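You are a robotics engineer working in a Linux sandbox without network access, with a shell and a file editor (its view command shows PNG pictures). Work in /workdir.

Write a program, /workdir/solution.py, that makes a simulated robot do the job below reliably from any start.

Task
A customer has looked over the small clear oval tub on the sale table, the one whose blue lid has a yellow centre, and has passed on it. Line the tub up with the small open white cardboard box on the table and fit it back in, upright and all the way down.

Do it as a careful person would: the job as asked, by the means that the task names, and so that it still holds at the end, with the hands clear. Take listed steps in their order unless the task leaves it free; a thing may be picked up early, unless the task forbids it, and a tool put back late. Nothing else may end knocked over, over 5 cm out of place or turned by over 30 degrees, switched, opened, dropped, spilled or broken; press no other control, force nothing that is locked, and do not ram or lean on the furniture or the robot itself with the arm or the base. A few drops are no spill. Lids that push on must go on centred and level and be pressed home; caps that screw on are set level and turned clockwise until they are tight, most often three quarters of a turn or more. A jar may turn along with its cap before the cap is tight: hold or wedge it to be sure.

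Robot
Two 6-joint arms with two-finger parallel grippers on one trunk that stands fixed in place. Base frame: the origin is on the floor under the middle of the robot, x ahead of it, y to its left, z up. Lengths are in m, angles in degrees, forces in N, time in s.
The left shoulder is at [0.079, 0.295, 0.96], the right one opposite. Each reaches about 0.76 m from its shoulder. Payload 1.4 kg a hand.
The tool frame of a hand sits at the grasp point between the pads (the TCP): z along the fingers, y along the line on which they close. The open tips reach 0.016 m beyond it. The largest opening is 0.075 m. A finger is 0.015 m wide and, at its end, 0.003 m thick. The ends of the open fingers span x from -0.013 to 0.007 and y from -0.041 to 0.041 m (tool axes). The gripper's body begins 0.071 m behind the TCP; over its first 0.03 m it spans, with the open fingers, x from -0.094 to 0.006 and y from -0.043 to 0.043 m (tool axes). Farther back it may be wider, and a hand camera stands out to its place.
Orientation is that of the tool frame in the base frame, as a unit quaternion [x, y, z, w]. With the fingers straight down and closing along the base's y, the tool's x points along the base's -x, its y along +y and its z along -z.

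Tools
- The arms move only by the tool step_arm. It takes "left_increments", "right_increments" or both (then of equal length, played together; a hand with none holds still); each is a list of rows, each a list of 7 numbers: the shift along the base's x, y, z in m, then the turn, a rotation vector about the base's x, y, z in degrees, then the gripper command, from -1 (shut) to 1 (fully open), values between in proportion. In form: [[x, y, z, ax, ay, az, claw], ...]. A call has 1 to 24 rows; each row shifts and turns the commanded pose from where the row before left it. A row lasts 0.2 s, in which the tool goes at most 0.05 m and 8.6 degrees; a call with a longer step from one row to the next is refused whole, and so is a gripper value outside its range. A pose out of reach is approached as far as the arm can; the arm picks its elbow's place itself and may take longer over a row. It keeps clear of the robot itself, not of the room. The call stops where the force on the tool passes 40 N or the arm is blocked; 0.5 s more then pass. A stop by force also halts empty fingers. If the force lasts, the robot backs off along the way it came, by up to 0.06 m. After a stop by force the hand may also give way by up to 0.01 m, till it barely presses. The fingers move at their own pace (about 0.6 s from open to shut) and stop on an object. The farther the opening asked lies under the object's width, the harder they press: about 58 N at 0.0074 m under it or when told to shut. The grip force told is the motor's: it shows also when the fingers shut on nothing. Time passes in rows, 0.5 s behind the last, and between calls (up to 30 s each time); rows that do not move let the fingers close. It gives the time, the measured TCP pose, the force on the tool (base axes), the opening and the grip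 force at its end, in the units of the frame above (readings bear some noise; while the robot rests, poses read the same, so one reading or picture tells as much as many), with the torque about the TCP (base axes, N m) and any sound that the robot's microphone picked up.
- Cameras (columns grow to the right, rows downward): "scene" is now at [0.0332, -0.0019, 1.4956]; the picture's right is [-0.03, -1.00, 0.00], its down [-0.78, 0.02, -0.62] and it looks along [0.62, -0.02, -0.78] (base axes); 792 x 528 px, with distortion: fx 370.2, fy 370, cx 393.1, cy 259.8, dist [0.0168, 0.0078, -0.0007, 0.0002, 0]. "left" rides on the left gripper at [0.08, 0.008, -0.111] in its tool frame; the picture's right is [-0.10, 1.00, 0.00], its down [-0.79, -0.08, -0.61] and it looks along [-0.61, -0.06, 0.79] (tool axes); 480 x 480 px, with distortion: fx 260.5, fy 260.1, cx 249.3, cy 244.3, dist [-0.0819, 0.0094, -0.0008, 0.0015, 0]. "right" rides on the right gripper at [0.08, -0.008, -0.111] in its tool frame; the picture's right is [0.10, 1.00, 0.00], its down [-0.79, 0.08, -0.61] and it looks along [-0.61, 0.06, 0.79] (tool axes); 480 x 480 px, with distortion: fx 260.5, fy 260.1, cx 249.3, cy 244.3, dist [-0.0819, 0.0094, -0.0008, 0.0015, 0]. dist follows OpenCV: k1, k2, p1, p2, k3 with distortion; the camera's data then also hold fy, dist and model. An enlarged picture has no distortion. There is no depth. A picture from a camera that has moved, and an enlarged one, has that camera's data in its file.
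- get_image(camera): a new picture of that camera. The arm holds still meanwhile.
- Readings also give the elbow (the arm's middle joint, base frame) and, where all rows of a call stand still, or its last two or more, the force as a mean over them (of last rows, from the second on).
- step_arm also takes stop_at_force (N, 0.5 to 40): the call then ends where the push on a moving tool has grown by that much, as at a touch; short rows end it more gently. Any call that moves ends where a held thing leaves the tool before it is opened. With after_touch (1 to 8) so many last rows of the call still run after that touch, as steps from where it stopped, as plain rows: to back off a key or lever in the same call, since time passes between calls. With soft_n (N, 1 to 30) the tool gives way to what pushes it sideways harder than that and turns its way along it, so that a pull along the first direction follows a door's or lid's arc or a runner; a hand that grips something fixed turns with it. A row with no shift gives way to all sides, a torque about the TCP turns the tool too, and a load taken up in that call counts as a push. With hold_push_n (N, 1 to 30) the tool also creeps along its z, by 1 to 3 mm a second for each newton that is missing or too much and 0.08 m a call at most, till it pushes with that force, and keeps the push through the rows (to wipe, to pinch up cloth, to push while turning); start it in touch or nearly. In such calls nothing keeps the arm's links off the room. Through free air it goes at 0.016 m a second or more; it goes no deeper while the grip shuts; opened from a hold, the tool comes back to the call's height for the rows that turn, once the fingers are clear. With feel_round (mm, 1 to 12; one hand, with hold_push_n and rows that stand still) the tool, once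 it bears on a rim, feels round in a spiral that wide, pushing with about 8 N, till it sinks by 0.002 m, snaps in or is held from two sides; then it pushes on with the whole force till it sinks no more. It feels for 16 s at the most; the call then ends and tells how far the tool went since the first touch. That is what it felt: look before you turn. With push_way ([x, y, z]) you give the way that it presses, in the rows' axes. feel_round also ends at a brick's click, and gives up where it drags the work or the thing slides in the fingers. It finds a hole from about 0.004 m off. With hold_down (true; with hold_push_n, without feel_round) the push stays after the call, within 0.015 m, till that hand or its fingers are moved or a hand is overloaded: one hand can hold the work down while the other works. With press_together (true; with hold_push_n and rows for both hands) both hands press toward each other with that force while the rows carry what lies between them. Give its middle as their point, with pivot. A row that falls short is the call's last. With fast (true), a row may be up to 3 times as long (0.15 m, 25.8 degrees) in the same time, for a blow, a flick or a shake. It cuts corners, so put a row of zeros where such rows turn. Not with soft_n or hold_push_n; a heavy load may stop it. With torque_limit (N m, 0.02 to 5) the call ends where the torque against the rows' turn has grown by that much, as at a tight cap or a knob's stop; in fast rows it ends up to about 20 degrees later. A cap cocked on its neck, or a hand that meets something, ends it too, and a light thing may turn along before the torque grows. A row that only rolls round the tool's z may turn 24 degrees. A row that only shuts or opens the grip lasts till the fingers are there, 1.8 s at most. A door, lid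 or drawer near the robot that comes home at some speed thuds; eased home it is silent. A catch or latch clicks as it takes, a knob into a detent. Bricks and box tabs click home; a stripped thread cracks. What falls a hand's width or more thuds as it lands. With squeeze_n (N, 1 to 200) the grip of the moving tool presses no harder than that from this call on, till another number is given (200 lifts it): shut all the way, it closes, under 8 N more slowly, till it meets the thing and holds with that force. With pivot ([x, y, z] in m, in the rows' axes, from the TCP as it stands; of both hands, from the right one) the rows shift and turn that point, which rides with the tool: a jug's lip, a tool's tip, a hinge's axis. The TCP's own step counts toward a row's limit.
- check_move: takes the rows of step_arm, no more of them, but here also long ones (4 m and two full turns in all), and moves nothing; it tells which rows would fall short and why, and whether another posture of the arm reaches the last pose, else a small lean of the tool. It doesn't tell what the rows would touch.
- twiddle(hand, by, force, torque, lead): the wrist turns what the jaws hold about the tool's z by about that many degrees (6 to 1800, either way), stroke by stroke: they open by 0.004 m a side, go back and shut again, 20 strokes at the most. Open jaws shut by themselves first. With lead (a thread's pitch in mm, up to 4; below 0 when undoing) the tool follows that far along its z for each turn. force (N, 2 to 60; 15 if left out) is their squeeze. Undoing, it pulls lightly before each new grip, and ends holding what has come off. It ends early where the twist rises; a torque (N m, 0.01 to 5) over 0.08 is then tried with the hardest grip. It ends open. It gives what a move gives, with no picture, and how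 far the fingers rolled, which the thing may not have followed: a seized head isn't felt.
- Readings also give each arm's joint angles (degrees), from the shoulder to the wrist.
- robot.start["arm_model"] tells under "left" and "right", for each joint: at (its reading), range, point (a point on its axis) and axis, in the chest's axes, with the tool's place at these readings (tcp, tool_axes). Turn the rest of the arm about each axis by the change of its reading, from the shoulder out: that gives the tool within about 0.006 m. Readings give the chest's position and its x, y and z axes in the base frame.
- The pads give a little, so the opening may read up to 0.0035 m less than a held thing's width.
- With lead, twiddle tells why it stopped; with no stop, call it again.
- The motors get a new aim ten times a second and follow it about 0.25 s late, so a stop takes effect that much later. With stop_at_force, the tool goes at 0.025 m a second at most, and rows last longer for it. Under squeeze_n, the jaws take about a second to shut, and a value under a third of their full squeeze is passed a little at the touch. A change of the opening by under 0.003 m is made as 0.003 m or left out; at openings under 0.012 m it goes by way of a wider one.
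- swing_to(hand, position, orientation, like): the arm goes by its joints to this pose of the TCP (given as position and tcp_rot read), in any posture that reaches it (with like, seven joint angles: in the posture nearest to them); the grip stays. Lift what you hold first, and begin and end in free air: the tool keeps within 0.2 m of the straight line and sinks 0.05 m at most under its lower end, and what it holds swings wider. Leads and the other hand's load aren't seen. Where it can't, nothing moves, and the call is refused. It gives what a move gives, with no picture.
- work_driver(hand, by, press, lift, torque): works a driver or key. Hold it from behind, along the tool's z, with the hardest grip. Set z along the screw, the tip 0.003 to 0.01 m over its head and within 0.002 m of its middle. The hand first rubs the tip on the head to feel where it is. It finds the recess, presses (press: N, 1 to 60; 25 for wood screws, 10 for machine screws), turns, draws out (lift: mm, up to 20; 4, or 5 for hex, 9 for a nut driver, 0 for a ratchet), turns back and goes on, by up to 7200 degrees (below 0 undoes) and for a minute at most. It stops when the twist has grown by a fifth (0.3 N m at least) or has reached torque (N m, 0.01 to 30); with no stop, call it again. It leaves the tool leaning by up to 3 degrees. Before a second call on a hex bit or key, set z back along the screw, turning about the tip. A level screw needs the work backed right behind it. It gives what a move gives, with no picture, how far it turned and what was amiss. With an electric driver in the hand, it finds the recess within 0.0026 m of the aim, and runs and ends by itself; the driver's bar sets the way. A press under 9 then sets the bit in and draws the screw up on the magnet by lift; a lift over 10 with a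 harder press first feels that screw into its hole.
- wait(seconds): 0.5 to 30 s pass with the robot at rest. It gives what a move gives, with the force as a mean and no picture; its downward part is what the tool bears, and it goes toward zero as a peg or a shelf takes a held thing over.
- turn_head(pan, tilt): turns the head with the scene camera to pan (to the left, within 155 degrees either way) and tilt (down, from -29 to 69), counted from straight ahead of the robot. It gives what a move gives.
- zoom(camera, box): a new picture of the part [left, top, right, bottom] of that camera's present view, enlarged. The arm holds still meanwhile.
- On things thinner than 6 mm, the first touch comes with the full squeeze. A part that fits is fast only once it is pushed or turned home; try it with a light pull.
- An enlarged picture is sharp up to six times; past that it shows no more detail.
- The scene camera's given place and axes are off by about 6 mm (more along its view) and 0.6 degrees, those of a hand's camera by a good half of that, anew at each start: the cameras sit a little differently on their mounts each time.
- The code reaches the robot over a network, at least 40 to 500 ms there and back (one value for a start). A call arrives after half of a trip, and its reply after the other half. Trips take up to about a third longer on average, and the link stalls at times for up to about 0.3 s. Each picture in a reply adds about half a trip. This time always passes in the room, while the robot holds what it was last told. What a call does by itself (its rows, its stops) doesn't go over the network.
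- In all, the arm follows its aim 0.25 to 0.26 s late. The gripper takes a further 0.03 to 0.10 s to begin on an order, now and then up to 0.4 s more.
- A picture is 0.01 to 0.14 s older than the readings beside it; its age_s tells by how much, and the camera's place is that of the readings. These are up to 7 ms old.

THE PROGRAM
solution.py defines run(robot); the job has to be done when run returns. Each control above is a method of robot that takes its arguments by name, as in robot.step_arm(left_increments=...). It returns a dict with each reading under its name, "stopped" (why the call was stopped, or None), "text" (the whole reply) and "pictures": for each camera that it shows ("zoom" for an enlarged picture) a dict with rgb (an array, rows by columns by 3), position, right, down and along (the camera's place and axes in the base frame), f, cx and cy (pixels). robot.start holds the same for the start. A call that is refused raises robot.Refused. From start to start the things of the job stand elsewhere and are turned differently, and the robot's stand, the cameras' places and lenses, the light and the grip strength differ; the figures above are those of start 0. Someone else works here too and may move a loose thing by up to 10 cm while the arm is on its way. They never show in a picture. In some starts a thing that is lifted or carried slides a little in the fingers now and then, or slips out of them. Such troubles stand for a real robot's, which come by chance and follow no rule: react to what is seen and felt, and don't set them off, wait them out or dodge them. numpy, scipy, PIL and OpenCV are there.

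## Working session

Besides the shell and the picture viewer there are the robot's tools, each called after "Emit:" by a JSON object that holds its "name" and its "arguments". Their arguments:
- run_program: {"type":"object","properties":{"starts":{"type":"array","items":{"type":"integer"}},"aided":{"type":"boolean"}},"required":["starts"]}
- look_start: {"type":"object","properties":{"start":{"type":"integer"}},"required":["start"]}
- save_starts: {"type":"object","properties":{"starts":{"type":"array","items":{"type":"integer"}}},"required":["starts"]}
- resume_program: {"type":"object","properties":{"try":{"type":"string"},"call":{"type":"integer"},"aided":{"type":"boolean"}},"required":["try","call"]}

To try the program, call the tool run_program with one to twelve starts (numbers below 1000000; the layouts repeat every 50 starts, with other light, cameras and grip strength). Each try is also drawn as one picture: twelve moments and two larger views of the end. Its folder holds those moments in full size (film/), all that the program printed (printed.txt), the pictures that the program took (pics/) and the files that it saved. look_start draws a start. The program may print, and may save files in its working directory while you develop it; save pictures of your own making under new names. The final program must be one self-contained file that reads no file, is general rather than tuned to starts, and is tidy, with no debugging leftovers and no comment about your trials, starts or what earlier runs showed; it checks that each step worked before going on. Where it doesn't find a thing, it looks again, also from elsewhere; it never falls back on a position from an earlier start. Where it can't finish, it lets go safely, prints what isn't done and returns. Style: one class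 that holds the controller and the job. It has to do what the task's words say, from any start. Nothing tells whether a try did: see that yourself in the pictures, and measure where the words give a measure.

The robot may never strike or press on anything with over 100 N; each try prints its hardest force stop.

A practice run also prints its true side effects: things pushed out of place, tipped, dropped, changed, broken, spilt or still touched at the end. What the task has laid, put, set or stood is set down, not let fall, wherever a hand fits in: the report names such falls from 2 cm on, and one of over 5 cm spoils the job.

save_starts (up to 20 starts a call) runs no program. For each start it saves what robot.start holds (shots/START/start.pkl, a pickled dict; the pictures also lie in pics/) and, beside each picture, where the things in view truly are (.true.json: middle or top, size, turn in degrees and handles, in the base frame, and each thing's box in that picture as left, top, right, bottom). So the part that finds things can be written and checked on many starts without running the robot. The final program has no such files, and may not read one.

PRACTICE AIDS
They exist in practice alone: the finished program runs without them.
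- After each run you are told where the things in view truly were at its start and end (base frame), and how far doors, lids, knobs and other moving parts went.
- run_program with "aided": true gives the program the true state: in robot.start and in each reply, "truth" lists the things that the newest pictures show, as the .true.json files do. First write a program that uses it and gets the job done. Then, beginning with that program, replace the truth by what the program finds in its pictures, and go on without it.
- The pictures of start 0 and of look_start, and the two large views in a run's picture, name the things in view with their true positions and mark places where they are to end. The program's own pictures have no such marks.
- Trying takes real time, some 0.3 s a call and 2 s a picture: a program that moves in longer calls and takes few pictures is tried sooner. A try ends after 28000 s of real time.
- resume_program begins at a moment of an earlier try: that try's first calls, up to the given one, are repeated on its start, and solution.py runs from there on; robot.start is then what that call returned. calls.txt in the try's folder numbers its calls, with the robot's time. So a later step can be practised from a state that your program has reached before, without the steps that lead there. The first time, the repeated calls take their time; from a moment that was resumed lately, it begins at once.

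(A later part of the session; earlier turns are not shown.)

Emit:
{"name": "run_program", "arguments": {"starts": [15,16,17,20,22,23,24,25,26,27,28,29], "aided": true}}

```text
start 15: the program ran to its end; ended at 91 s after 87 calls; force stops 0; side effects: none; picture: runs/014_start15/film.png
truly, at the start (base frame, m): oval tub middle [0.527, 0.069, 0.85], turned 54.0 degrees; white box top [0.621, -0.214, 0.804], turned -15.0 degrees; oval tub lid middle [0.527, 0.069, 0.896], turned 54.0 degrees; small cardboard tray middle [0.621, -0.214, 0.827], turned -15.0 degrees
truly, at the end (base frame, m): oval tub middle [0.622, -0.215, 0.854], turned 75.0 degrees; white box top [0.621, -0.214, 0.804], turned -15.0 degrees; oval tub lid middle [0.622, -0.215, 0.9], turned 75.0 degrees; small cardboard tray middle [0.621, -0.214, 0.827], turned -15.0 degrees
truly, parts that move: kitchen scale tare button slides from 0 (shut) to 2 (open) mm: -0 at the start, -0 to -0 on the way, -0 at the end; pepper-labeled shaker flap turns from 0 (shut) to 120 (open) degrees: -0 at the start, -0 to -0 on the way, -0 at the end; salt-labeled shaker flap turns from 0 (shut) to 120 (open) degrees: -0 at the start, -0 to -0 on the way, -0 at the end; scale power switch slides from 0 (shut) to 8 (open) mm: 0 at the start, 0 to 0 on the way, 0 at the end; dial turns from 0 (shut) to 355 (open) degrees: 0 at the start, 0 to 0 on the way, 0 at the end

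start 16: the program ran to its end; ended at 105 s after 99 calls; force stops 0; side effects: none; picture: runs/014_start16/film.png
truly, at the start (base frame, m): oval tub middle [0.618, 0.199, 0.85], turned -114.0 degrees; white box top [0.525, -0.208, 0.804], turned 126.0 degrees; small cardboard tray middle [0.525, -0.208, 0.827], turned 126.0 degrees; oval tub lid middle [0.618, 0.199, 0.896], turned -114.0 degrees
truly, at the end (base frame, m): oval tub middle [0.527, -0.208, 0.854], turned -144.0 degrees; white box top [0.525, -0.208, 0.804], turned 126.0 degrees; oval tub lid middle [0.527, -0.208, 0.9], turned -144.0 degrees; small cardboard tray middle [0.525, -0.208, 0.827], turned 126.0 degrees
truly, parts that move: pepper-labeled shaker flap turns from 0 (shut) to 120 (open) degrees: -0 at the start, -0 to -0 on the way, -0 at the end; kitchen scale tare button slides from 0 (shut) to 2 (open) mm: -0 at the start, -0 to -0 on the way, -0 at the end; salt-labeled shaker flap turns from 0 (shut) to 120 (open) degrees: -0 at the start, -0 to -0 on the way, -0 at the end; scale power switch slides from 0 (shut) to 8 (open) mm: 0 at the start, 0 to 0 on the way, 0 at the end

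start 17: the program ran to its end; ended at 125 s after 126 calls; force stops 0; side effects: none; picture: runs/014_start17/film.png
truly, at the start (base frame, m): oval tub middle [0.493, 0.139, 0.85], turned -70.0 degrees; white box top [0.593, -0.019, 0.804], turned -123.0 degrees; oval tub lid middle [0.493, 0.139, 0.896], turned -70.0 degrees; small cardboard tray middle [0.593, -0.019, 0.827], turned -123.0 degrees
truly, at the end (base frame, m): oval tub middle [0.596, -0.019, 0.854], turned -33.0 degrees; white box top [0.593, -0.019, 0.804], turned -123.0 degrees
truly, parts that move: kitchen scale tare button slides from 0 (shut) to 2 (open) mm: -0 at the start, -0 to -0 on the way, -0 at the end; pepper-labeled shaker flap turns from 0 (shut) to 120 (open) degrees: -0 at the start, -0 to -0 on the way, -0 at the end; salt-labeled shaker flap turns from 0 (shut) to 120 (open) degrees: -0 at the start, -0 to -0 on the way, -0 at the end; scale power switch slides from 0 (shut) to 8 (open) mm: 0 at the start, 0 to 0 on the way, 0 at the end

start 20: the program ran to its end; ended at 90 s after 76 calls; force stops 0; side effects: none; picture: runs/014_start20/film.png
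truly, at the start (base frame, m): oval tub middle [0.539, 0.231, 0.85], turned -179.0 degrees; small cardboard tray middle [0.588, -0.123, 0.827], turned -178.0 degrees; oval tub lid middle [0.539, 0.231, 0.896], turned -179.0 degrees
truly, at the end (base frame, m): oval tub middle [0.588, -0.121, 0.854], turned 92.0 degrees; oval tub lid middle [0.588, -0.121, 0.9], turned 92.0 degrees
truly, parts that move: scale power switch slides from 0 (shut) to 8 (open) mm: 0 at the start, 0 to 0 on the way, 0 at the end; kitchen scale tare button slides from 0 (shut) to 2 (open) mm: -0 at the start, -0 to -0 on the way, -0 at the end; pepper-labeled shaker flap turns from 0 (shut) to 120 (open) degrees: -0 at the start, -0 to -0 on the way, -0 at the end; salt-labeled shaker flap turns from 0 (shut) to 120 (open) degrees: -0 at the start, -0 to -0 on the way, -0 at the end

start 22: the program ran to its end; ended at 96 s after 87 calls; force stops 0; side effects: none; picture: runs/014_start22/film.png
truly, at the start (base frame, m): oval tub middle [0.72, 0.03, 0.85], turned 73.0 degrees; white box top [0.639, -0.134, 0.804], turned 26.0 degrees; small cardboard tray middle [0.639, -0.134, 0.827], turned 26.0 degrees
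truly, at the end (base frame, m): oval tub middle [0.644, -0.136, 0.854], turned 116.0 degrees; white box top [0.639, -0.134, 0.804], turned 26.0 degrees
truly, parts that move: pepper-labeled shaker flap turns from 0 (shut) to 120 (open) degrees: -0 at the start, -0 to -0 on the way, -0 at the end; salt-labeled shaker flap turns from 0 (shut) to 120 (open) degrees: -0 at the start, -0 to -0 on the way, -0 at the end; kitchen scale tare button slides from 0 (shut) to 2 (open) mm: -0 at the start, -0 to -0 on the way, -0 at the end; scale power switch slides from 0 (shut) to 8 (open) mm: 0 at the start, 0 to 0 on the way, 0 at the end; dial turns from 0 (shut) to 355 (open) degrees: 0 at the start, 0 to 0 on the way, 0 at the end

start 23: the program ran to its end; ended at 76 s after 66 calls; force stops 0; side effects: none; picture: runs/014_start23/film.png
truly, at the start (base frame, m): oval tub middle [0.548, 0.213, 0.85], turned -143.0 degrees; white box top [0.639, 0.025, 0.804], turned 104.0 degrees; oval tub lid middle [0.548, 0.213, 0.896], turned -143.0 degrees; small cardboard tray middle [0.639, 0.025, 0.827], turned 104.0 degrees
truly, at the end (base frame, m): oval tub middle [0.64, 0.026, 0.854], turned -166.0 degrees; white box top [0.639, 0.025, 0.804], turned 104.0 degrees
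truly, parts that move: scale power switch slides from 0 (shut) to 8 (open) mm: 0 at the start, 0 to 0 on the way, 0 at the end; kitchen scale tare button slides from 0 (shut) to 2 (open) mm: -0 at the start, -0 to -0 on the way, -0 at the end; pepper-labeled shaker flap turns from 0 (shut) to 120 (open) degrees: -0 at the start, -0 to -0 on the way, -0 at the end; salt-labeled shaker flap turns from 0 (shut) to 120 (open) degrees: -0 at the start, -0 to -0 on the way, -0 at the end; dial turns from 0 (shut) to 355 (open) degrees: 0 at the start, 0 to 0 on the way, 0 at the end

start 24: the program ran to its end; ended at 75 s after 76 calls; force stops 0; side effects: none; picture: runs/014_start24/film.png
truly, at the start (base frame, m): oval tub middle [0.516, 0.013, 0.85], turned -83.0 degrees; oval tub lid middle [0.516, 0.013, 0.896], turned -83.0 degrees; small cardboard tray middle [0.611, -0.182, 0.827], turned 171.0 degrees
truly, at the end (base frame, m): oval tub middle [0.611, -0.183, 0.854], turned -99.0 degrees; oval tub lid middle [0.611, -0.183, 0.9], turned -99.0 degrees; small cardboard tray middle [0.611, -0.182, 0.827], turned 171.0 degrees
truly, parts that move: scale power switch slides from 0 (shut) to 8 (open) mm: 0 at the start, 0 to 0 on the way, 0 at the end; kitchen scale tare button slides from 0 (shut) to 2 (open) mm: -0 at the start, -0 to -0 on the way, -0 at the end; pepper-labeled shaker flap turns from 0 (shut) to 120 (open) degrees: -0 at the start, -0 to -0 on the way, -0 at the end; salt-labeled shaker flap turns from 0 (shut) to 120 (open) degrees: -0 at the start, -0 to -0 on the way, -0 at the end; dial turns from 0 (shut) to 355 (open) degrees: 0 at the start, 0 to 0 on the way, 0 at the end

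start 25: the program ran to its end; ended at 89 s after 84 calls; force stops 0; side effects: none; picture: runs/014_start25/film.png
truly, at the start (base frame, m): oval tub middle [0.546, 0.26, 0.85], turned -118.0 degrees; small cardboard tray middle [0.61, -0.168, 0.827], turned 9.0 degrees; oval tub lid middle [0.546, 0.26, 0.896], turned -118.0 degrees
truly, at the end (base frame, m): oval tub middle [0.609, -0.167, 0.854], turned -82.0 degrees; oval tub lid middle [0.609, -0.167, 0.9], turned -82.0 degrees; small cardboard tray middle [0.61, -0.168, 0.827], turned 9.0 degrees
truly, parts that move: scale power switch slides from 0 (shut) to 8 (open) mm: 0 at the start, 0 to 0 on the way, 0 at the end; kitchen scale tare button slides from 0 (shut) to 2 (open) mm: -0 at the start, -0 to -0 on the way, -0 at the end; pepper-labeled shaker flap turns from 0 (shut) to 120 (open) degrees: -0 at the start, -0 to -0 on the way, -0 at the end; salt-labeled shaker flap turns from 0 (shut) to 120 (open) degrees: -0 at the start, -0 to -0 on the way, -0 at the end

start 26: the program ran to its end; ended at 126 s after 117 calls; force stops 0; side effects: none; picture: runs/014_start26/film.png
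truly, at the start (base frame, m): oval tub middle [0.655, -0.052, 0.85], turned 28.0 degrees; white box top [0.503, -0.136, 0.804], turned 158.0 degrees; small cardboard tray middle [0.503, -0.136, 0.827], turned 158.0 degrees; oval tub lid middle [0.655, -0.052, 0.896], turned 28.0 degrees
truly, at the end (base frame, m): oval tub middle [0.506, -0.139, 0.854], turned 67.0 degrees; white box top [0.503, -0.136, 0.804], turned 157.0 degrees; oval tub lid middle [0.506, -0.139, 0.9], turned 67.0 degrees; small cardboard tray middle [0.503, -0.136, 0.827], turned 157.0 degrees
truly, parts that move: pepper-labeled shaker flap turns from 0 (shut) to 120 (open) degrees: -0 at the start, -0 to -0 on the way, -0 at the end; kitchen scale tare button slides from 0 (shut) to 2 (open) mm: -0 at the start, -0 to -0 on the way, -0 at the end; salt-labeled shaker flap turns from 0 (shut) to 120 (open) degrees: -0 at the start, -0 to -0 on the way, -0 at the end; dial turns from 0 (shut) to 355 (open) degrees: 0 at the start, 0 to 0 on the way, 0 at the end; scale power switch slides from 0 (shut) to 8 (open) mm: 0 at the start, 0 to 0 on the way, 0 at the end

start 27: the program ran to its end; ended at 87 s after 95 calls; force stops 0; side effects: none; picture: runs/014_start27/film.png
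truly, at the start (base frame, m): oval tub middle [0.614, -0.052, 0.85], turned 12.0 degrees; white box top [0.527, -0.183, 0.804], turned 81.0 degrees; small cardboard tray middle [0.527, -0.183, 0.827], turned 81.0 degrees; oval tub lid middle [0.614, -0.052, 0.896], turned 12.0 degrees
truly, at the end (base frame, m): oval tub middle [0.529, -0.182, 0.854], turned -8.0 degrees; white box top [0.527, -0.183, 0.804], turned 81.0 degrees; oval tub lid middle [0.529, -0.182, 0.9], turned -8.0 degrees; small cardboard tray middle [0.527, -0.183, 0.827], turned 81.0 degrees
truly, parts that move: pepper-labeled shaker flap turns from 0 (shut) to 120 (open) degrees: -0 at the start, -0 to -0 on the way, -0 at the end; kitchen scale tare button slides from 0 (shut) to 2 (open) mm: -0 at the start, -0 to -0 on the way, -0 at the end; salt-labeled shaker flap turns from 0 (shut) to 120 (open) degrees: -0 at the start, -0 to -0 on the way, -0 at the end; dial turns from 0 (shut) to 355 (open) degrees: 0 at the start, 0 to 0 on the way, 0 at the end

start 28: the program ran to its end; ended at 95 s after 86 calls; force stops 0; side effects: none; picture: runs/014_start28/film.png
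truly, at the start (base frame, m): oval tub middle [0.554, 0.2, 0.85], turned 21.0 degrees; white box top [0.55, -0.06, 0.804], turned 140.0 degrees; oval tub lid middle [0.554, 0.2, 0.896], turned 21.0 degrees; small cardboard tray middle [0.55, -0.06, 0.827], turned 140.0 degrees
truly, at the end (base frame, m): oval tub middle [0.551, -0.059, 0.854], turned 50.0 degrees; white box top [0.55, -0.06, 0.804], turned 140.0 degrees; oval tub lid middle [0.551, -0.059, 0.9], turned 50.0 degrees
truly, parts that move: pepper-labeled shaker flap turns from 0 (shut) to 120 (open) degrees: -0 at the start, -0 to -0 on the way, -0 at the end; kitchen scale tare button slides from 0 (shut) to 2 (open) mm: -0 at the start, -0 to -0 on the way, -0 at the end; salt-labeled shaker flap turns from 0 (shut) to 120 (open) degrees: -0 at the start, -0 to -0 on the way, -0 at the end; scale power switch slides from 0 (shut) to 8 (open) mm: 0 at the start, 0 to 0 on the way, 0 at the end; dial turns from 0 (shut) to 355 (open) degrees: 0 at the start, 0 to 0 on the way, 0 at the end

start 29: the program ran to its end; ended at 446 s after 431 calls; force stops 0; side effects: none; picture: runs/014_start29/film.png
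truly, at the start (base frame, m): oval tub middle [0.526, 0.208, 0.85], turned -27.0 degrees; oval tub lid middle [0.526, 0.208, 0.896], turned -27.0 degrees; small cardboard tray middle [0.642, 0.016, 0.827], turned -36.0 degrees
truly, at the end (base frame, m): oval tub middle [0.518, 0.222, 0.85], turned -34.0 degrees; white box top [0.642, 0.016, 0.804], turned -36.0 degrees; oval tub lid middle [0.518, 0.222, 0.896], turned -34.0 degrees
truly, parts that move: pepper-labeled shaker flap turns from 0 (shut) to 120 (open) degrees: -0 at the start, -0 to -0 on the way, -0 at the end; kitchen scale tare button slides from 0 (shut) to 2 (open) mm: -0 at the start, -0 to -0 on the way, -0 at the end; salt-labeled shaker flap turns from 0 (shut) to 120 (open) degrees: -0 at the start, -0 to -0 on the way, -0 at the end; scale power switch slides from 0 (shut) to 8 (open) mm: 0 at the start, 0 to 0 on the way, 0 at the end; dial turns from 0 (shut) to 355 (open) degrees: 0 at the start, 0 to 0 on the way, 0 at the end
```

```bash
cd /workdir; sed 's/lid\[[^]]*\] //' runs/014_start29/out.txt | cut -c1-140 | grep -v "track\|gap" | head -40; grep -n "Start\|Not\|STOP" runs/014*/out.txt; grep below runs/014*/out.txt | sed 's/lid\[[^]]*\] //' | cut -c10-140
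```

```text
[6] scene tub 1.0 [543.3 197.8 892.9] -27.39 0.8462 || tub[ 87 207  23] yaw -81 tilt 0 b642,16
[7] scene box 0.8876 [660.6   5.8 824.5] 53.5109 || tub[ 87 207  23] yaw -81 tilt 0 b642,16
[7] plan right 180 [ -1. 150.  56.  45.  24.] || tub[ 87 207  23] yaw -81 tilt 0 b642,16
[11] look 1.0 [-16.8  16.6  -0.8] [ 0.5  3.4 -0. ] || tub[ 87 207  23] yaw -81 tilt 0 b642,16
[13] look 1.0 [-2.2  2.   0.2] [-0.1  0.3  0.7] || tub[ 87 207  23] yaw -81 tilt 0 b642,16
[20] lid 1.0 [ 0.9  0.4 -1.2] [-0.7 -0.5  0. ] 0.0371 || tub[ 87 207  23] yaw -81 tilt 0 b642,16
[25] lid 0.9799 [ 0.8  1.  -1.4] [-0.1 -0.1  0. ] 0.0371 || tub[ 87 207  23] yaw -81 tilt 0 b642,16
[33] lid 0.9947 [-1.6  4.  -1.5] [-0.1 -0.2 -0.1] 0.0371 || tub[ 88 211  23] yaw -81 tilt 0 b642,16
[34] shut 0.0153 || tub[ 88 211  24] yaw -81 tilt 1 b642,16
[38] lid 1.0 [-0.6  2.1 -1.9] [-0.2 -0.6  0.4] 0.0153 || tub[ 89 211 103] yaw -81 tilt 1 b642,16
[42] lid 0.9991 [-2.1  6.3  7.1] [ 2.1 -2.7 -0.2] 0.0153 || tub[ 10   3 115] yaw 0 tilt 4 b642,16
[49] lid 1.0 [ 0.8 -1.9  0.1] [-0.1  0.3 -0.5] 0.0153 || tub[ 1 -7 87] yaw 0 tilt 1 b642,16
[50] below 0.8599 [10.7 -8.3 -3.8] [-1.   0.2 -1.1] || tub[ 1 -7 87] yaw 0 tilt 1 b642,16
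[52] lid 1.0 [ 0.5 -0.2 -0.8] [-0.1 -0.2  0.2] 0.0153 || tub[ 1 -6 85] yaw 0 tilt 2 b642,16
[57] scene box 0.1551 [635.8  72.9 811.3] 102.9136 || tub[ 87 208 116] yaw -80 tilt 2 b642,16
[58] scene box 0.1897 [787.3  14.6 810.1] 90.2754 || tub[ 87 208 116] yaw -80 tilt 2 b642,16
[59] scene box 0.1413 [ 575.8 -205.1  819.5] 93.2432 || tub[ 87 208 116] yaw -80 tilt 2 b642,16
[60] scene box 0.1098 [ 575.  -137.4  819.7] 85.003 || tub[ 86 207 116] yaw -80 tilt 2 b642,16
Starting over: the box does not show while the tub is held.
[62] lid 1.0 [-0.1 -4.1 -4.8] [-2.  -2.3  0.6] 0.0153 || tub[ 88 206 100] yaw -80 tilt 2 b642,16
[64] lid 1.0 [ 1.7 -2.1 -0.6] [-0.2  0.1 -0.1] 0.0153 || tub[ 86 205  97] yaw -81 tilt 0 b642,16
[72] lid 1.0 [ 0.6  0.1 -1. ] [ 0.1 -0.1 -0.3] 0.0153 || tub[ 89 211  87] yaw -81 tilt 1 b642,16
[76] lid 1.0 [-0.1 -0.7  2. ] [ 0.1 -0.1  0.2] 0.0153 || tub[ 87 213  68] yaw -81 tilt 1 b642,16
[80] lid 1.0 [-1.8  0.4  1.5] [-0.2  0.3  0.4] 0.0153 || tub[ 88 212  53] yaw -81 tilt 1 b642,16
[84] lid 1.0 [-0.2  0.5 -0.3] [ 0.1 -0.3 -0.3] 0.0153 || tub[ 88 212  32] yaw -81 tilt 1 b642,16
[87] lid 1.0 [ 0.6  0.1 -0.4] [-0.1 -0.2  0. ] 0.0153 || tub[ 89 211  26] yaw -81 tilt 1 b642,16
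[97] scene tub 1.0 [539.5 202.6 892.8] -28.4033 0.826 || tub[ 89 213  23] yaw -82 tilt 0 b642,16
[98] scene box 0.8789 [660.6   5.7 824.5] 53.5085 || tub[ 89 213  23] yaw -82 tilt 0 b642,16
[98] plan right 180 [ -1. 150.  56.  53.  22.] || tub[ 89 213  23] yaw -82 tilt 0 b642,16
[102] look 0.9948 [-17.7  17.2  -1.2] [ 0.6  3.5 -0. ] || tub[ 89 213  23] yaw -82 tilt 0 b642,16
[104] look 0.9899 [-1.2  1.   0.9] [-0.4  0.1  0.5] || tub[ 89 213  23] yaw -82 tilt 0 b642,16
[112] lid 0.9989 [ 0.8  0.4 -1.1] [-0.8 -0.4  0. ] 0.0382 || tub[ 89 213  23] yaw -82 tilt 0 b642,16
[116] lid 0.9895 [ 0.4  0.6 -0.8] [-0.2 -0.1 -0.1] 0.0382 || tub[ 89 213  23] yaw -82 tilt 0 b642,16
[119] lid 0.9898 [-1.1  2.9 -1.2] [-0.1 -0.2 -0.2] 0.0382 || tub[ 89 216  23] yaw -82 tilt 0 b642,16
[120] shut 0.0153 || tub[ 90 216  23] yaw -82 tilt 0 b642,16
[124] lid 1.0 [-1.4  2.4 -3.2] [0.3 0.1 0.3] 0.0153 || tub[ 91 217 102] yaw -82 tilt 0 b642,16
[128] lid 0.9971 [-3.   6.4  6.3] [ 2.1 -2.6  0.1] 0.0153 || tub[ 10   3 114] yaw 1 tilt 3 b642,16
[133] lid 1.0 [-0.3 -1.5  2. ] [-0.   0.2 -0.6] 0.0153 || tub[ 2 -6 90] yaw 0 tilt 1 b642,16
[134] below 0.8634 [11.1 -8.8 -4.3] [-0.1 -0.4 -0.6] || tub[ 2 -6 90] yaw 0 tilt 1 b642,16
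[136] lid 1.0 [-0.1  0.5 -0.7] [-0.1 -0.  -0.1] 0.0153 || tub[ 2 -6 90] yaw 0 tilt 1 b642,16
runs/014_start17/out.txt:54:Not done: the tub and the box are not both to be seen.
runs/014_start27/out.txt:6:Starting over: the tub is not where it was.
runs/014_start27/out.txt:10:Starting over: it found no way there; nothing moved.
runs/014_start29/out.txt:24:Starting over: the box does not show while the tub is held.
runs/014_start29/out.txt:55:Starting over: the box does not show while the tub is held.
runs/014_start29/out.txt:83:Starting over: the box does not show while the tub is held.
runs/014_start29/out.txt:111:Starting over: the box does not show while the tub is held.
runs/014_start29/out.txt:142:Starting over: the box does not show while the tub is held.
runs/014_start29/out.txt:152:Not done: the tub does not stand in the box.
start15/out.txt:[63] below 0.6064 [-7.6 -2.2 -3.2] [-1.3 -1.6  1.6] || tub[-1 -2 93] yaw 0 tilt 0 b621,-214
start16/out.txt:[73] below 0.7556 [9.2 0.5 1.1] [-0.9  1.4  1.1] || tub[ 2  1 89] yaw 0 tilt 0 b525,-208
start17/out.txt:[71] below 0.7585 [-5.7 -7.3  0.8] [ 1.  -0.6  0.1] || tub[ 2  1 92] yaw 0 tilt 1 b593,-19
start20/out.txt:[52] below 0.9002 [ 2.2 -6.2  1.2] [ 1.2 -1.4  3.8] || tub[ 0 -1 94] yaw -1 tilt 1 b588,-123
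start22/out.txt:[63] below 0.6436 [-9.2 -4.6 -3.1] [-0.8 -1.7  1.8] || tub[-2 -1 90] yaw 0 tilt 1 b639,-134
start23/out.txt:[42] below 0.7844 [ 6.9 -1.   3.5] [-0.5 -0.8 -2.2] || tub[ 0  2 95] yaw 0 tilt 0 b639,25
start24/out.txt:[52] below 0.7633 [-7.  -5.5  0.6] [-0.2 -0.3 -1.1] || tub[ 2  2 92] yaw -1 tilt 1 b611,-182
start25/out.txt:[61] below 0.8942 [ 2.4 -5.1  3.1] [ 1.3 -0.9  1.4] || tub[ 0  1 95] yaw -1 tilt 1 b610,-168
start26/out.txt:[70] below 0.8747 [ -1.6 -11.1  -4.2] [-1.6  0.2 -4.6] || tub[ 0  1 89] yaw 0 tilt 1 b503,-136
start26/out.txt:[91] below 0.858 [ -1.7 -11.4  -4.4] [-1.6  0.1 -4.9] || tub[ 2  1 89] yaw 0 tilt 1 b503,-136
start27/out.txt:[68] below 0.6905 [4.  4.9 0.6] [-5.   2.3 -6.3] || tub[ 2  2 94] yaw 0 tilt 0 b527,-183
start28/out.txt:[58] below 0.9548 [3.7 4.8 0.8] [ 2.4  1.3 -4.1] || tub[-1  1 91] yaw 0 tilt 1 b550,-60
start29/out.txt:[50] below 0.8599 [10.7 -8.3 -3.8] [-1.   0.2 -1.1] || tub[ 1 -7 87] yaw 0 tilt 1 b642,16
start29/out.txt:[134] below 0.8634 [11.1 -8.8 -4.3] [-0.1 -0.4 -0.6] || tub[ 2 -6 90] yaw 0 tilt 1 b642,16
start29/out.txt:[221] below 0.8665 [11.  -8.8 -4.5] [-0.6  0.2 -0.6] || tub[ 1 -5 89] yaw 0 tilt 1 b642,16
start29/out.txt:[304] below 0.8378 [10.5 -8.5 -3.2] [-0.1 -0.7  0.2] || tub[ 2 -5 89] yaw 0 tilt 1 b642,16
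start29/out.txt:[388] below 0.7272 [-1.1 -8.8 -0.7] [ 0.1 -1.3 -0.3] || tub[ 3 -3 89] yaw 1 tilt 0 b642,16
```

```bash
cd /workdir && f(){ sed 's/lid\[[^]]*\] //' | cut -c1-140; }; head -24 runs/014_start27/out.txt | f; echo; tail -32 runs/014_start17/out.txt | f
```

```text
[6] scene tub 1.0 [603.  -60.5 912.7] 11.6705 0.3429 || tub[ -65 -143   23] yaw 21 tilt 0 b527,-183
[7] scene box 0.9039 [ 517.  -189.6  844.3] 170.8086 || tub[ -65 -143   23] yaw 21 tilt 0 b527,-183
[7] plan left 180 [  1. 260.  45. 110.   9.] || tub[ -65 -143   23] yaw 21 tilt 0 b527,-183
[11] look 0.8603 [2.1 4.6 6.1] [-0.1 -3.5  2.7] || tub[ -65 -143   23] yaw 21 tilt 0 b527,-183
[13] look 0.6974 [-2.2 -2.   2.7] [ 0.  -0.1  1. ] || tub[ -65 -143   23] yaw 21 tilt 0 b527,-183
Starting over: the tub is not where it was.
[17] scene tub 1.0 [602.6 -60.5 913.1] 11.6899 0.3808 || tub[ -65 -143   23] yaw 21 tilt 0 b527,-183
[18] scene box 0.9141 [ 517.  -189.6  844.3] 170.8253 || tub[ -65 -143   23] yaw 21 tilt 0 b527,-183
[18] plan left 180 [  1. 260.  45. 110.   9.] || tub[ -65 -143   23] yaw 21 tilt 0 b527,-183
Starting over: it found no way there; nothing moved.
[23] scene tub 1.0 [602.8 -60.5 912.9] 11.6777 0.3515 || tub[ -65 -143   23] yaw 21 tilt 0 b527,-183
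[24] scene box 0.9148 [ 517.2 -189.7  844.1] 170.808 || tub[ -65 -143   23] yaw 21 tilt 0 b527,-183
[24] plan left 180 [  1. 260.  45. 110.   9.] || tub[ -65 -143   23] yaw 21 tilt 0 b527,-183
[28] look 0.8247 [2.  4.3 5.8] [-0.5 -2.6  0.6] || tub[ -65 -143   23] yaw 21 tilt 0 b527,-183
[30] look 0.8099 [-0.3  0.2  0. ] [ 0.4 -1.   3.1] || tub[ -65 -143   23] yaw 21 tilt 0 b527,-183
[32] track 0.9274 [-0.3 -6.5 -1.9] [-3.2  1.6 -0.9] || tub[ -65 -143   23] yaw 21 tilt 0 b527,-183
[37] track 0.6975 [ 0.1 -2.6 -0.5] [-0.7  0.9 -0.5] || tub[ -65 -143   23] yaw 21 tilt 0 b527,-183
[38] lid 0.9831 [ 0.5 -0.  -0.3] [-0.1  0.4 -0. ] 0.0389 || tub[ -65 -143   23] yaw 21 tilt 0 b527,-183
[47] lid 0.8394 [ 0.5 -0.2 -0.5] [-0.1 -0.1  0. ] 0.0389 || tub[ -65 -143   23] yaw 21 tilt 0 b527,-183
[47] gap 0.009 pushed 0.1595 || tub[ -65 -143   23] yaw 21 tilt 0 b527,-183
[48] track 0.6868 [1.5 1.7 0.6] [-1.1  0.8 -1.5] || tub[ -65 -143   23] yaw 21 tilt 0 b527,-183
[54] lid 0.8632 [ 0.7 -2.7 -0.4] [ 0.  -0.  -2.6] 0.0389 || tub[ -66 -140   23] yaw 19 tilt 0 b527,-183
[54] gap 0.006 pushed 2.6374 || tub[ -66 -140   23] yaw 19 tilt 0 b527,-183
[55] shut 0.0155 || tub[ -66 -139   23] yaw 18 tilt 0 b527,-183

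[70] lid 0.9836 [ 0.5 -0.6 -0.2] [-0.2  0.1 -0.2] 0.0153 || tub[ 2  1 92] yaw 0 tilt 1 b593,-19
[71] below 0.7585 [-5.7 -7.3  0.8] [ 1.  -0.6  0.1] || tub[ 2  1 92] yaw 0 tilt 1 b593,-19
[75] lid 1.0 [ 1.5 -0.4 -0.9] [ 0.1 -0.3  0. ] 0.0153 || tub[ 0  1 68] yaw 0 tilt 1 b593,-19
[79] lid 1.0 [ 0.6 -0.4  0.5] [ 0.1 -0.   0.1] 0.0153 || tub[ 1  2 52] yaw 0 tilt 0 b593,-19
[82] lid 1.0 [-0.7  0.4  0.8] [-0.   0.2 -0.1] 0.0153 || tub[ 1  1 36] yaw 0 tilt 1 b593,-19
[85] lid 1.0 [ 1.3 -0.2 -0.8] [ 0.1 -0.2 -0.3] 0.0153 || tub[ 2  2 27] yaw 0 tilt 0 b593,-19
[95] scene tub 1.0 [591.  -11.5 905.9] -33.3999 0.5621 || tub[ 3  2 27] yaw 0 tilt 0 b593,-19
[96] scene box 0.2394 [803.4 147.4 856.7] -0.4532 || tub[ 3  2 27] yaw 0 tilt 0 b593,-19
[97] scene box 0.2597 [804.  227.  815.4] 0.0752 || tub[ 3  2 27] yaw 0 tilt 0 b593,-19
[98] scene box 0.2533 [560.2 -18.8 814.4] 56.7419 || tub[ 3  2 27] yaw 0 tilt 0 b593,-19
[99] scene box 0.1226 [735.4 470.7 828.6] 4.7604 || tub[ 3  2 27] yaw 0 tilt 0 b593,-19
[102] scene tub 1.0 [587.  -12.2 904. ] -33.2982 0.7493 || tub[ 3  2 27] yaw 0 tilt 0 b593,-19
[103] scene box 0.2687 [805.  147.6 849.1] -0.3379 || tub[ 3  2 27] yaw 0 tilt 0 b593,-19
[104] scene box 0.3291 [804.7 213.7 850.2] -0.2912 || tub[ 3  2 27] yaw 0 tilt 0 b593,-19
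[105] scene box 0.2455 [550.1 -20.7 820.7] 56.9996 || tub[ 3  2 27] yaw 0 tilt 0 b593,-19
[106] scene box 0.1195 [736.2 473.3 823.8] 5.5925 || tub[ 3  2 27] yaw 0 tilt 0 b593,-19
[109] scene tub 1.0 [593.9 -13.3 907.3] -33.303 0.4621 || tub[ 3  2 27] yaw 0 tilt 0 b593,-19
[110] scene box 0.2222 [806.  144.8 857.4] 0.1046 || tub[ 3  2 27] yaw 0 tilt 0 b593,-19
[111] scene box 0.2484 [805.6 223.2 817.5] -0.0894 || tub[ 3  2 27] yaw 0 tilt 0 b593,-19
[112] scene box 0.2789 [565.6 -19.3 812.5] 56.2226 || tub[ 3  2 27] yaw 0 tilt 0 b593,-19
[113] scene box 0.1471 [904.4 -77.2 822.1] 111.6099 || tub[ 3  2 27] yaw 0 tilt 0 b593,-19
[116] scene tub 0.9985 [592.3 -10.6 905.2] -33.3382 0.6022 || tub[ 3  2 27] yaw 0 tilt 0 b593,-19
[117] scene box 0.2336 [798.5 147.6 862.3] -0.2418 || tub[ 3  2 27] yaw 0 tilt 0 b593,-19
[118] scene box 0.2532 [795.5 225.  823.2] 0.3373 || tub[ 3  2 27] yaw 0 tilt 0 b593,-19
[119] scene box 0.2664 [561.1 -17.6 812.6] 56.1419 || tub[ 3  2 27] yaw 0 tilt 0 b593,-19
[120] scene box 0.1294 [736.3 472.  828.1] -175.2342 || tub[ 3  2 27] yaw 0 tilt 0 b593,-19
[123] scene tub 1.0 [589.8 -13.2 907.1] -33.4097 0.5272 || tub[ 3  2 27] yaw 0 tilt 0 b593,-19
[124] scene box 0.1783 [820.1 147.8 841.3] -0.2481 || tub[ 3  2 27] yaw 0 tilt 0 b593,-19
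[125] scene box 0.2814 [824.4 215.7 837.8] -0.0242 || tub[ 3  2 27] yaw 0 tilt 0 b593,-19
[126] scene box 0.2658 [560.5 -20.2 814.6] 56.2577 || tub[ 3  2 27] yaw 0 tilt 0 b593,-19
[127] scene box 0.1275 [730.  466.  832.5] 4.2041 || tub[ 3  2 27] yaw 0 tilt 0 b593,-19
Not done: the tub and the box are not both to be seen.
```

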